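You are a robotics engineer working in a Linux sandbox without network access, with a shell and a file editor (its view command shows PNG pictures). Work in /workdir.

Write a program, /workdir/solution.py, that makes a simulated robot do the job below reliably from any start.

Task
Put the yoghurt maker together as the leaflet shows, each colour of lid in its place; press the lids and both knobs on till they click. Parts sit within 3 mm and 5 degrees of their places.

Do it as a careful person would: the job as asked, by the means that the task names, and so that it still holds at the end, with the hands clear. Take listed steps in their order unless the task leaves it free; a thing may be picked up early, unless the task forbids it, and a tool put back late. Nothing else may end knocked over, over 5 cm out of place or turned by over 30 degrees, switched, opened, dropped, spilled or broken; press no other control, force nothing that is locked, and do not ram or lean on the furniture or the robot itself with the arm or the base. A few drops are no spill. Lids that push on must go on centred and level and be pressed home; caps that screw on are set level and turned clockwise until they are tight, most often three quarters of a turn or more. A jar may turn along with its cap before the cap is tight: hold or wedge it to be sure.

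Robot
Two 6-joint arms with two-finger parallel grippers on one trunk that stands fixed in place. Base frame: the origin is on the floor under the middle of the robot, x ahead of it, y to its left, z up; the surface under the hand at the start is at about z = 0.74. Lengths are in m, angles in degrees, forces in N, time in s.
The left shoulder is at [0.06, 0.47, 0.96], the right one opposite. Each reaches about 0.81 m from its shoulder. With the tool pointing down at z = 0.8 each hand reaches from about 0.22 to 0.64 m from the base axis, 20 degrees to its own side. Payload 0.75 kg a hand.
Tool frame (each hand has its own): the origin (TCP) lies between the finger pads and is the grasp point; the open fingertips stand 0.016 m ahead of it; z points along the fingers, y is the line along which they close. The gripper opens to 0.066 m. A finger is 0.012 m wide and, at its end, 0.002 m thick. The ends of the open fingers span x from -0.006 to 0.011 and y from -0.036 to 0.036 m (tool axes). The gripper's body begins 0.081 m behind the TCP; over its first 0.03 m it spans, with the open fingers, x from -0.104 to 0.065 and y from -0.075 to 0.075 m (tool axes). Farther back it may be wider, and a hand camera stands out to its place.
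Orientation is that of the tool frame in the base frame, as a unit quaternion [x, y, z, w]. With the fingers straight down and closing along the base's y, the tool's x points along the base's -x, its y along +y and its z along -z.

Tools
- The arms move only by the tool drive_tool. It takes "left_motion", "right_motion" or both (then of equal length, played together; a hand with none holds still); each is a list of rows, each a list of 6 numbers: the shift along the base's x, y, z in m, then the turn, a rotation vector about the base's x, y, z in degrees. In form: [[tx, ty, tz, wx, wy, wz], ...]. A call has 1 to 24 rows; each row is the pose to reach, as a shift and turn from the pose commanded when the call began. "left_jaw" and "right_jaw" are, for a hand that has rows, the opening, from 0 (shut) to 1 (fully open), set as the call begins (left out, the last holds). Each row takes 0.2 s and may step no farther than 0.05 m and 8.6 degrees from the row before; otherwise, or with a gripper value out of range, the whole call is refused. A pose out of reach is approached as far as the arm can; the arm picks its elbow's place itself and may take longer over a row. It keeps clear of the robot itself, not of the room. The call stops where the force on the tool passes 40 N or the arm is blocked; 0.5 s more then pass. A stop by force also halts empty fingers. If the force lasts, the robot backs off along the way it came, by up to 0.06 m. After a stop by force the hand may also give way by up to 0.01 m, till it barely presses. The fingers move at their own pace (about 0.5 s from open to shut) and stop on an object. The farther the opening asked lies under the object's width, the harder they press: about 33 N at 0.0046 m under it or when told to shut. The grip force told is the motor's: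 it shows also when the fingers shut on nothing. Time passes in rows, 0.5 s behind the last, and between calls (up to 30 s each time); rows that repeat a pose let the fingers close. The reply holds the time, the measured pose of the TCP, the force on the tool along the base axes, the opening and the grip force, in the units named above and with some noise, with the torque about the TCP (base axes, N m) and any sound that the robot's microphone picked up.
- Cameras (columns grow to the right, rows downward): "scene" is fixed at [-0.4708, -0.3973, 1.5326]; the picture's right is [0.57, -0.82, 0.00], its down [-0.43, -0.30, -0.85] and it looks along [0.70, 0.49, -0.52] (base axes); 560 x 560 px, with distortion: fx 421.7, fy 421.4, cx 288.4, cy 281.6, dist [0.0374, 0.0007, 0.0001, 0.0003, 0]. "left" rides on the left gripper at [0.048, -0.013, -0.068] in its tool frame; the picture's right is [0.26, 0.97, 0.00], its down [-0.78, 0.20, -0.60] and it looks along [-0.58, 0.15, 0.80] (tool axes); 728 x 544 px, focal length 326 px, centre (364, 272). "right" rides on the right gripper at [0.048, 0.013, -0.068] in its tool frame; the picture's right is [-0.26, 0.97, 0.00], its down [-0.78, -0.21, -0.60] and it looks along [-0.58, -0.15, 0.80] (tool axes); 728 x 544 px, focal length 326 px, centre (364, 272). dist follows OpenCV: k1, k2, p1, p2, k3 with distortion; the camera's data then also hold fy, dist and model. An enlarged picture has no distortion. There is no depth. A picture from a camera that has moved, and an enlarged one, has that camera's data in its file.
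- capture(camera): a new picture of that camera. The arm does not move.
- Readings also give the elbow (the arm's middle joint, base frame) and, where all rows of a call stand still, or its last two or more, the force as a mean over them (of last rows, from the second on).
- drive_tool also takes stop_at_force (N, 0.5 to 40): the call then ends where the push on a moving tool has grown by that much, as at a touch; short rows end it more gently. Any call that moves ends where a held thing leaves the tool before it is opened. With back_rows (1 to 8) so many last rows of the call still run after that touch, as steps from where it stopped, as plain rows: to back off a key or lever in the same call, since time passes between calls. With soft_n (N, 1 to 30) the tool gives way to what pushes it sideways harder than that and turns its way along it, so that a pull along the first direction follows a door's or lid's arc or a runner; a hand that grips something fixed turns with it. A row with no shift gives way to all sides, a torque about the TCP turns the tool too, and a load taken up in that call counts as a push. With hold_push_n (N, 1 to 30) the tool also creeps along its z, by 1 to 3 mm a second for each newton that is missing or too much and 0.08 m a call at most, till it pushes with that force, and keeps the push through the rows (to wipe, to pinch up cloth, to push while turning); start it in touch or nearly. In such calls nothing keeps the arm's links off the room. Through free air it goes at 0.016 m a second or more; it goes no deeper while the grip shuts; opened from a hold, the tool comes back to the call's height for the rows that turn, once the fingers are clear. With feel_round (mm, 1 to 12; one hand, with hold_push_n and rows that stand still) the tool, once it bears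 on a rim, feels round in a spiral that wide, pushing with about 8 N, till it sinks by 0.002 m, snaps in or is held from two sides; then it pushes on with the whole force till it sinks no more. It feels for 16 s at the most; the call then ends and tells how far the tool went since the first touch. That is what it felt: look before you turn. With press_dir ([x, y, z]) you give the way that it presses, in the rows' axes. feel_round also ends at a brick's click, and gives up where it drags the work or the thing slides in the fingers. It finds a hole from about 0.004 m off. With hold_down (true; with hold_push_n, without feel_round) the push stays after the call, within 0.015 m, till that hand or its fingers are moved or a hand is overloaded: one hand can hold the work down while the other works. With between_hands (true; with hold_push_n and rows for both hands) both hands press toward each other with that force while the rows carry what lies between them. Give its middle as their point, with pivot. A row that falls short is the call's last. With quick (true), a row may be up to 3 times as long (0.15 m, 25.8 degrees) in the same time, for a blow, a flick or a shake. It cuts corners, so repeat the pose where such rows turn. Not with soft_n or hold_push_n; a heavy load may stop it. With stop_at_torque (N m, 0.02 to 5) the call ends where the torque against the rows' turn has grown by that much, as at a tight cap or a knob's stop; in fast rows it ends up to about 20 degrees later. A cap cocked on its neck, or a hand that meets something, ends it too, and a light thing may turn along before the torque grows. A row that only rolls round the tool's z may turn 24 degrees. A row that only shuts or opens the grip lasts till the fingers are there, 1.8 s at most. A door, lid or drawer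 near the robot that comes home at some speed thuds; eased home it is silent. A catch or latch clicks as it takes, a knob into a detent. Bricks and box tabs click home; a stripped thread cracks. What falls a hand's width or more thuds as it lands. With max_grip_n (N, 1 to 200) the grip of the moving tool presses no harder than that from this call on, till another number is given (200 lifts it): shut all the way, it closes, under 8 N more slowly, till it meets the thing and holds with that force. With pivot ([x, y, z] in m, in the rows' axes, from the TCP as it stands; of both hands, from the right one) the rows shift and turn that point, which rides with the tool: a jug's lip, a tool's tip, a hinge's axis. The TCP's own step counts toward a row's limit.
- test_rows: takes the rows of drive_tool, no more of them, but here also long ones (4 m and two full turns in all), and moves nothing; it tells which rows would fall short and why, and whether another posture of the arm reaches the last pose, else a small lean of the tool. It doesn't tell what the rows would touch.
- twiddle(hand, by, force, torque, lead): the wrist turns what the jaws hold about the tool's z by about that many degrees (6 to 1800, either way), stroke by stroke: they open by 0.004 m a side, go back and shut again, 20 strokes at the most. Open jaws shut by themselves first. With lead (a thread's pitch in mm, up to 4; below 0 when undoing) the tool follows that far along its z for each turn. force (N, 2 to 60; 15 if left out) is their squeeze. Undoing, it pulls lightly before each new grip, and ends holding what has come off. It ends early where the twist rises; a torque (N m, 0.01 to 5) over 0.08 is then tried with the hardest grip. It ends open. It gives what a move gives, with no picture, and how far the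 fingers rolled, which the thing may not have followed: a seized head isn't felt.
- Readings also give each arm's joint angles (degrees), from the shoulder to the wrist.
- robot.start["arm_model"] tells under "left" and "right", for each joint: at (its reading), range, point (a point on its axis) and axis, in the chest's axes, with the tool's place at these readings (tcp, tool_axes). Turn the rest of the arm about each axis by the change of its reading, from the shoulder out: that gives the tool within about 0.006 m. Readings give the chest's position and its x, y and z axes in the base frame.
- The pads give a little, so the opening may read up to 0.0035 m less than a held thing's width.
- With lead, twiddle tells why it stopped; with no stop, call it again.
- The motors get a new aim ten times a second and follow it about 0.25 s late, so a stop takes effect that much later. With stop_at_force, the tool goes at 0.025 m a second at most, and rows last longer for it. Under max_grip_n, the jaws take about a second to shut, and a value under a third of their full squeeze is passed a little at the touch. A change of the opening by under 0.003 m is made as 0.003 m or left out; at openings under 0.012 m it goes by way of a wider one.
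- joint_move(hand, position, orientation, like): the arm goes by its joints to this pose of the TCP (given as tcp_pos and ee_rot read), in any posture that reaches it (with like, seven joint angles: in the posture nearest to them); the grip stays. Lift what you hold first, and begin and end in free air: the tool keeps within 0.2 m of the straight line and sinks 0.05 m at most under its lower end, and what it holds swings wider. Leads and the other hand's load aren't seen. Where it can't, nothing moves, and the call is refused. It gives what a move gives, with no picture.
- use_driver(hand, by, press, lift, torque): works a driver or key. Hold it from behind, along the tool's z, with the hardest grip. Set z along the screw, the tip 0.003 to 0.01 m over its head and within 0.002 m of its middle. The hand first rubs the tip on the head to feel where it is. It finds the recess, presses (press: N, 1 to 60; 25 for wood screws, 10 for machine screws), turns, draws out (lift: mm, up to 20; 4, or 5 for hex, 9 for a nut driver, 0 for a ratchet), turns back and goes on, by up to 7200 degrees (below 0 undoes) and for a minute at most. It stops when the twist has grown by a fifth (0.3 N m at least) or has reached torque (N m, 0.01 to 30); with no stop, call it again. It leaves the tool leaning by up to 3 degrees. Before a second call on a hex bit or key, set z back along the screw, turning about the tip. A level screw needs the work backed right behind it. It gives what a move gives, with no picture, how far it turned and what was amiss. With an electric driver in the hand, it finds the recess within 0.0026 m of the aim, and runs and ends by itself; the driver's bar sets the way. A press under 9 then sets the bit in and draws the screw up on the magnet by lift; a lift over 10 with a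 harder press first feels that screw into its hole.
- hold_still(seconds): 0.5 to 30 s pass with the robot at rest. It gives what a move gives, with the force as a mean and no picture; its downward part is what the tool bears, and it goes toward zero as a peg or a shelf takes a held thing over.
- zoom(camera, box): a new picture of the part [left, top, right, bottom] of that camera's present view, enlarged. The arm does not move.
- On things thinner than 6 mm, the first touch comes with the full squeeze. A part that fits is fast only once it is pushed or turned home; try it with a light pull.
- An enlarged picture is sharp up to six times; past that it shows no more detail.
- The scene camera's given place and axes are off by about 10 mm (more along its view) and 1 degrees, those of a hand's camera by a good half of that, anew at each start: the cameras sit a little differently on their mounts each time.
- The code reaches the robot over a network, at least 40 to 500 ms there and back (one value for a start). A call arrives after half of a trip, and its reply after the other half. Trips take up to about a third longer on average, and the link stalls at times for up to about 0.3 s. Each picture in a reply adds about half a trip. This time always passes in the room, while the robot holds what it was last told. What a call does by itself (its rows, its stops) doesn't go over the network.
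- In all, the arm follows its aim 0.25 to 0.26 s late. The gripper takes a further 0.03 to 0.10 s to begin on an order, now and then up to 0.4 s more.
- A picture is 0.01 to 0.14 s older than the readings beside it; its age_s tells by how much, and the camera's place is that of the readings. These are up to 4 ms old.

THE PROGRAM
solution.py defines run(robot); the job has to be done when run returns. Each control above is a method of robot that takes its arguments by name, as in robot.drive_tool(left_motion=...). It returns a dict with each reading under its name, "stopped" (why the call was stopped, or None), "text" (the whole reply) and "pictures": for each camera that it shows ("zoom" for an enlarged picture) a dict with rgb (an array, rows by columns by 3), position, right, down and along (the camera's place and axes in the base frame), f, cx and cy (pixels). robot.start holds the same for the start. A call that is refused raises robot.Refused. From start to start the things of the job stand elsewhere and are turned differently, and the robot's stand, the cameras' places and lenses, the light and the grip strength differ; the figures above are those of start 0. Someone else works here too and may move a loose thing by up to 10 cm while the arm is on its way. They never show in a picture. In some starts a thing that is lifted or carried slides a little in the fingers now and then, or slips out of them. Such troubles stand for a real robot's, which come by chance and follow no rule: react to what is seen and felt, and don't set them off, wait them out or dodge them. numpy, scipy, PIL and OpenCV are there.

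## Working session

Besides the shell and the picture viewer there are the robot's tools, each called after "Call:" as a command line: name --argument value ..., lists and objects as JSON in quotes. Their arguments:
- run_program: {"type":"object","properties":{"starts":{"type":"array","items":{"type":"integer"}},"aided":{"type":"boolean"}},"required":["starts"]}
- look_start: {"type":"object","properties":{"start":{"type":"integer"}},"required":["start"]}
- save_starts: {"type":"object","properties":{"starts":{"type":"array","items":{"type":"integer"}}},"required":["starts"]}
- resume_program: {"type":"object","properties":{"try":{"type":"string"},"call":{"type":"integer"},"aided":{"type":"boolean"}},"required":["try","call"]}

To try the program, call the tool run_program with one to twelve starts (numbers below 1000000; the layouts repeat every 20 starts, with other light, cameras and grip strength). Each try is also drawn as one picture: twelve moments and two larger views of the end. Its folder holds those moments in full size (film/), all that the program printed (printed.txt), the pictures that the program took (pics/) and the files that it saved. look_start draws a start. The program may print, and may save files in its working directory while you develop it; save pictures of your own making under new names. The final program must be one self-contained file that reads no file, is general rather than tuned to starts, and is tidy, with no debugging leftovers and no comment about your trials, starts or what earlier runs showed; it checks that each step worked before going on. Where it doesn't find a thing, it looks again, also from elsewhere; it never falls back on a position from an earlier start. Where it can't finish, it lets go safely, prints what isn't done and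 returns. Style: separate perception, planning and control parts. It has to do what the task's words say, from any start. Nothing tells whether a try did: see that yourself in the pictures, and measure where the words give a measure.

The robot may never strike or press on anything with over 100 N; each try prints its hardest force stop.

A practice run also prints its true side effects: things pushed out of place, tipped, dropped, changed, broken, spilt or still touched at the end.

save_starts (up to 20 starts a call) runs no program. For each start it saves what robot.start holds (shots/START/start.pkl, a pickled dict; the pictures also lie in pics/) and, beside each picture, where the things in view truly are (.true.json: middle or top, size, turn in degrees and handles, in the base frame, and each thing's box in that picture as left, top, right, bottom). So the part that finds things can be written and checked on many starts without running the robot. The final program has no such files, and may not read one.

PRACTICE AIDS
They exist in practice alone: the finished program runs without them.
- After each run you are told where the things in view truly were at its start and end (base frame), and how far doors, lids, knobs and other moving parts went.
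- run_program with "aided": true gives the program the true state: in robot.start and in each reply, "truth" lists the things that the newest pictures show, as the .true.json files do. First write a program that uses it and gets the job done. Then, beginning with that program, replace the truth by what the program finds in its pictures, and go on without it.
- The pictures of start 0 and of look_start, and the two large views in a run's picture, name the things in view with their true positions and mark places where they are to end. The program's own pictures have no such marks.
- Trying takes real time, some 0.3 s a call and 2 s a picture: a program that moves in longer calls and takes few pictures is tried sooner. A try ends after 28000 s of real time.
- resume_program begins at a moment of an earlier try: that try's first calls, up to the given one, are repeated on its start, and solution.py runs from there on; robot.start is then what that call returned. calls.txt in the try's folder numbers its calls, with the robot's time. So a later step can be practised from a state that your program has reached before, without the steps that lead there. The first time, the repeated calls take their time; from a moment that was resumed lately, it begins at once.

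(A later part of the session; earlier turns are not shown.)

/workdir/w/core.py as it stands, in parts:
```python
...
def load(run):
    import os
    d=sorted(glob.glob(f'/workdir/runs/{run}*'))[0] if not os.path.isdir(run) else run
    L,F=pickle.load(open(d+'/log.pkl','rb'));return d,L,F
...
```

```bash
cd /workdir && cat > w/oor2.py <<'EOF'
import glob,pickle,sys,numpy as np
for run in [d for a in sys.argv[1:] for d in sorted(glob.glob(f'runs/{a}*'))]:
    try:L,F=pickle.load(open(run+'/log.pkl','rb'))
    except: continue
    log=open(run+'/log.txt').read().split('\n');H=[(int(l[1:5]),l[20:90]) for l in log if '=====' in l]
    last=None
    for n,e in enumerate(L):
        if e['name']!='drive_tool':continue
        for s in ('left','right'):
            q=e['r'][s+'_joint angles']
            if s+'_motion' in e['k'] and (abs(q[4])>60 or q[5]<8):
                h=([('','survey')]+[x for x in H if x[0]<n])[-1]
                if h!=last:print('\n',run[5:],h,end=' ');last=h
                print(f'{n}:{q[4]:.0f}/{q[5]:.0f}',end=' ')
EOF
python3 w/oor2.py 016 018_start5 018_start6 018_start7 018_start1 | cut -c1-260; cat w/p1.py
```

```text
 016_start0 (190, 'jar 2 right tilt 44.00 from [ 539.35 -310.98  745.55] spot [0.37 0.17 ') 191:106/14 193:117/14 194:124/14 195:124/14 196:126/14 197:125/14 198:125/14 199:125/14 
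 016_start0 (251, 'jar 1 right tilt 36.00 from [ 469.81 -241.1   746.2 ] spot None') 253:2/5 255:-6/1 256:-6/1 257:3/-2 258:3/-2 259:4/-1 260:0/-1 
 016_start0 (303, 'jar 3 right tilt 44.00 from [ 539.41 -240.7   745.55] spot [0.37 0.17 ') 304:99/13 306:106/12 307:112/12 308:112/11 309:111/11 310:110/11 311:111/11 312:112/12 
 016_start0 (370, 'blue lid on jar 7 right tilt 36.00 from [ 328.86 -310.73  747.53] spot') 371:104/25 373:121/26 374:130/28 375:129/28 376:129/28 377:128/28 378:64/23 
 016_start0 (455, 'white lid on jar 1 right tilt 32.00 from [ 399.05 -240.46  747.3 ] spo') 457:94/9 459:113/9 460:121/11 461:122/10 462:122/10 
 016_start0 (502, 'red lid on jar 3 left tilt 36.00 from [ 329.47 -170.72  746.38] spot [') 511:63/18 513:133/14 514:140/17 515:140/17 516:140/17 
 016_start0 (545, 'yellow lid on jar 4 right tilt 32.00 from [ 329.73 -240.08  745.99] sp') 547:-125/12 549:-141/14 550:-147/15 551:-149/16 
 018_start5 (84, 'jar 7 right tilt 36.00 from [ 516.97 -415.14  744.25] spot None') 85:67/11 87:85/10 88:104/8 89:104/9 90:101/8 91:104/8 
 018_start5 (364, 'blue lid on jar 7 right tilt 36.00 from [ 375.75 -414.01  745.6 ] spot') 366:-105/24 368:-121/26 369:-121/26 370:-127/27 371:-126/26 372:-125/26 373:-125/26 374:-60/22 
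 018_start5 (425, 'white lid on jar 1 right tilt 28.00 from [ 445.66 -343.78  745.93] spo') 427:64/9 429:84/6 430:93/6 431:98/6 432:95/6 433:94/6 
 018_start6 (77, 'jar 7 right tilt 32.00 from [ 477.27 -359.45  744.16] spot None') 80:-2/8 81:0/7 82:-2/3 83:-7/3 84:-9/4 
 018_start6 (251, 'blue lid on jar 7 right tilt 32.00 from [ 407.25 -359.39  745.36] spot') 252:117/13 254:137/16 255:143/17 256:142/16 257:140/16 258:141/16 
 018_start6 (305, 'white lid on jar 1 right tilt 24.00 from [ 406.91 -288.91  745.14] spo') 310:-1/6 311:3/6 312:3/6 
 018_start6 (413, 'yellow lid on jar 4 right tilt 20.00 from [ 336.77 -289.4   745.58] sp') 417:-1/8 418:0/5 419:1/5 420:2/5 
 018_start7 (473, 'blue lid on jar 5 right tilt 24.00 from [ 396.35 -259.58  745.79] spot') 477:0/6 478:1/3 479:-1/4 
 018_start1 (337, 'blue lid on jar 7 right tilt 28.00 from [ 349.82 -307.73  745.74] spot') 338:-3/-0 340:-3/-6 341:-1/-10 342:-1/-9 343:-0/-8 344:-0/-7 345:1/-6 346:1/-6 347:-7/-1 
 018_start1 (416, 'white lid on jar 1 right tilt 24.00 from [ 349.09 -237.26  745.35] spo') 420:-5/5 421:-3/2 422:-3/2 
 018_start1 (520, 'yellow lid on jar 4 right tilt 24.00 from [ 300.03 -307.89  747.24] sp') 522:67/9 524:117/9 525:115/9 526:137/11 527:135/11 528:133/11 
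from core import *
import json,time
def dbg(*a):pass
import core;core.dbg=dbg
def true_world(s):
    T=json.load(open(f'shots/{s}/pics/000_scene.true.json'))['things'];st=pickle.load(open(f'shots/{s}/start.pkl','rb'))
    w=World();mk=[t for t in T if t['name']=='yoghurt maker'][0];a=(mk['yaw']+90)*DEG
    w.base=standing(np.r_[mk['centre'][:2],.74]+.022*level(a),a);w.leaflet=pose_of(w.base[:3,3]+[0.13,0,0],LEAFLET_LEAN)
    P=np.array([t['centre'] for t in T if t['name']=='jar lid']);x0,y1=P[:,0].min(),P[:,1].max()
    for t in T:
        if t['name']=='stoneware jar':w.loose.append(Part(JAR,standing(np.r_[t['centre'][:2],t['foot_top_z'][0]]),'terracotta'))
        if 'dome' in t['name']:w.loose.append(Part(DOME,standing(np.r_[t['centre'][:2],.74]),'clear'))
    for (i,j),k,c in [((0,0),TIMER_KNOB,'black'),((2,0),DOME_KNOB,'green'),((0,1),LID,'red'),((0,2),LID,'yellow'),((0,3),LID,'blue'),((1,0),LID,'red'),((1,1),LID,'yellow'),((1,2),LID,'white'),((1,3),LID,'blue')]:
        w.loose.append(Part(k,standing([x0+.07*i,y1-.07*j,TRAY]),c))
    w.spots=[np.array([x,y,TABLE]) for x in np.arange(x0-.03,x0+.2,.015) for y in np.arange(y1+.05+.033,.3,.015)]
    return st,w
if __name__=='__main__':
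  for s in map(int,sys.argv[1:]):
    st,w=true_world(s);M=[ArmModel(st,h) for h in('left','right')];out=[];t0=time.time()
    for step in w.steps:
        while not all(x.filled for x in step):
            seat=next_seat(M,w,[x for x in step if not x.filled]);o=''
            for k in range(4):
                leg=plan_leg(M,w,seat)
                if leg is None:o+='NONE';seat.filled=True;break
                sw=wrapped(bearing(-leg.leave[:3,0])-leg.model.heading_to(leg.leave[:3,3]))/DEG
                gap=w.hand_gaps(leg.leave,wide_for(seat.kind),leg.part).min()/MM
                o+=f"{'LR'[M.index(leg.model)]}{(np.pi-tilt_of(leg.take))/DEG:.0f}"+(f"/{sw:.0f}/{gap:.0f}" if leg.spot is None else '>')
                w.spots.append(leg.part.foot.copy())
                if leg.spot is None:w.loose.remove(leg.part);seat.filled=True;break
                leg.part.pose=standing(leg.spot)
            else:seat.filled=True
            out.append(o)
        out.append('|')
    print(s,' '.join(out),round(time.time()-t0))
```

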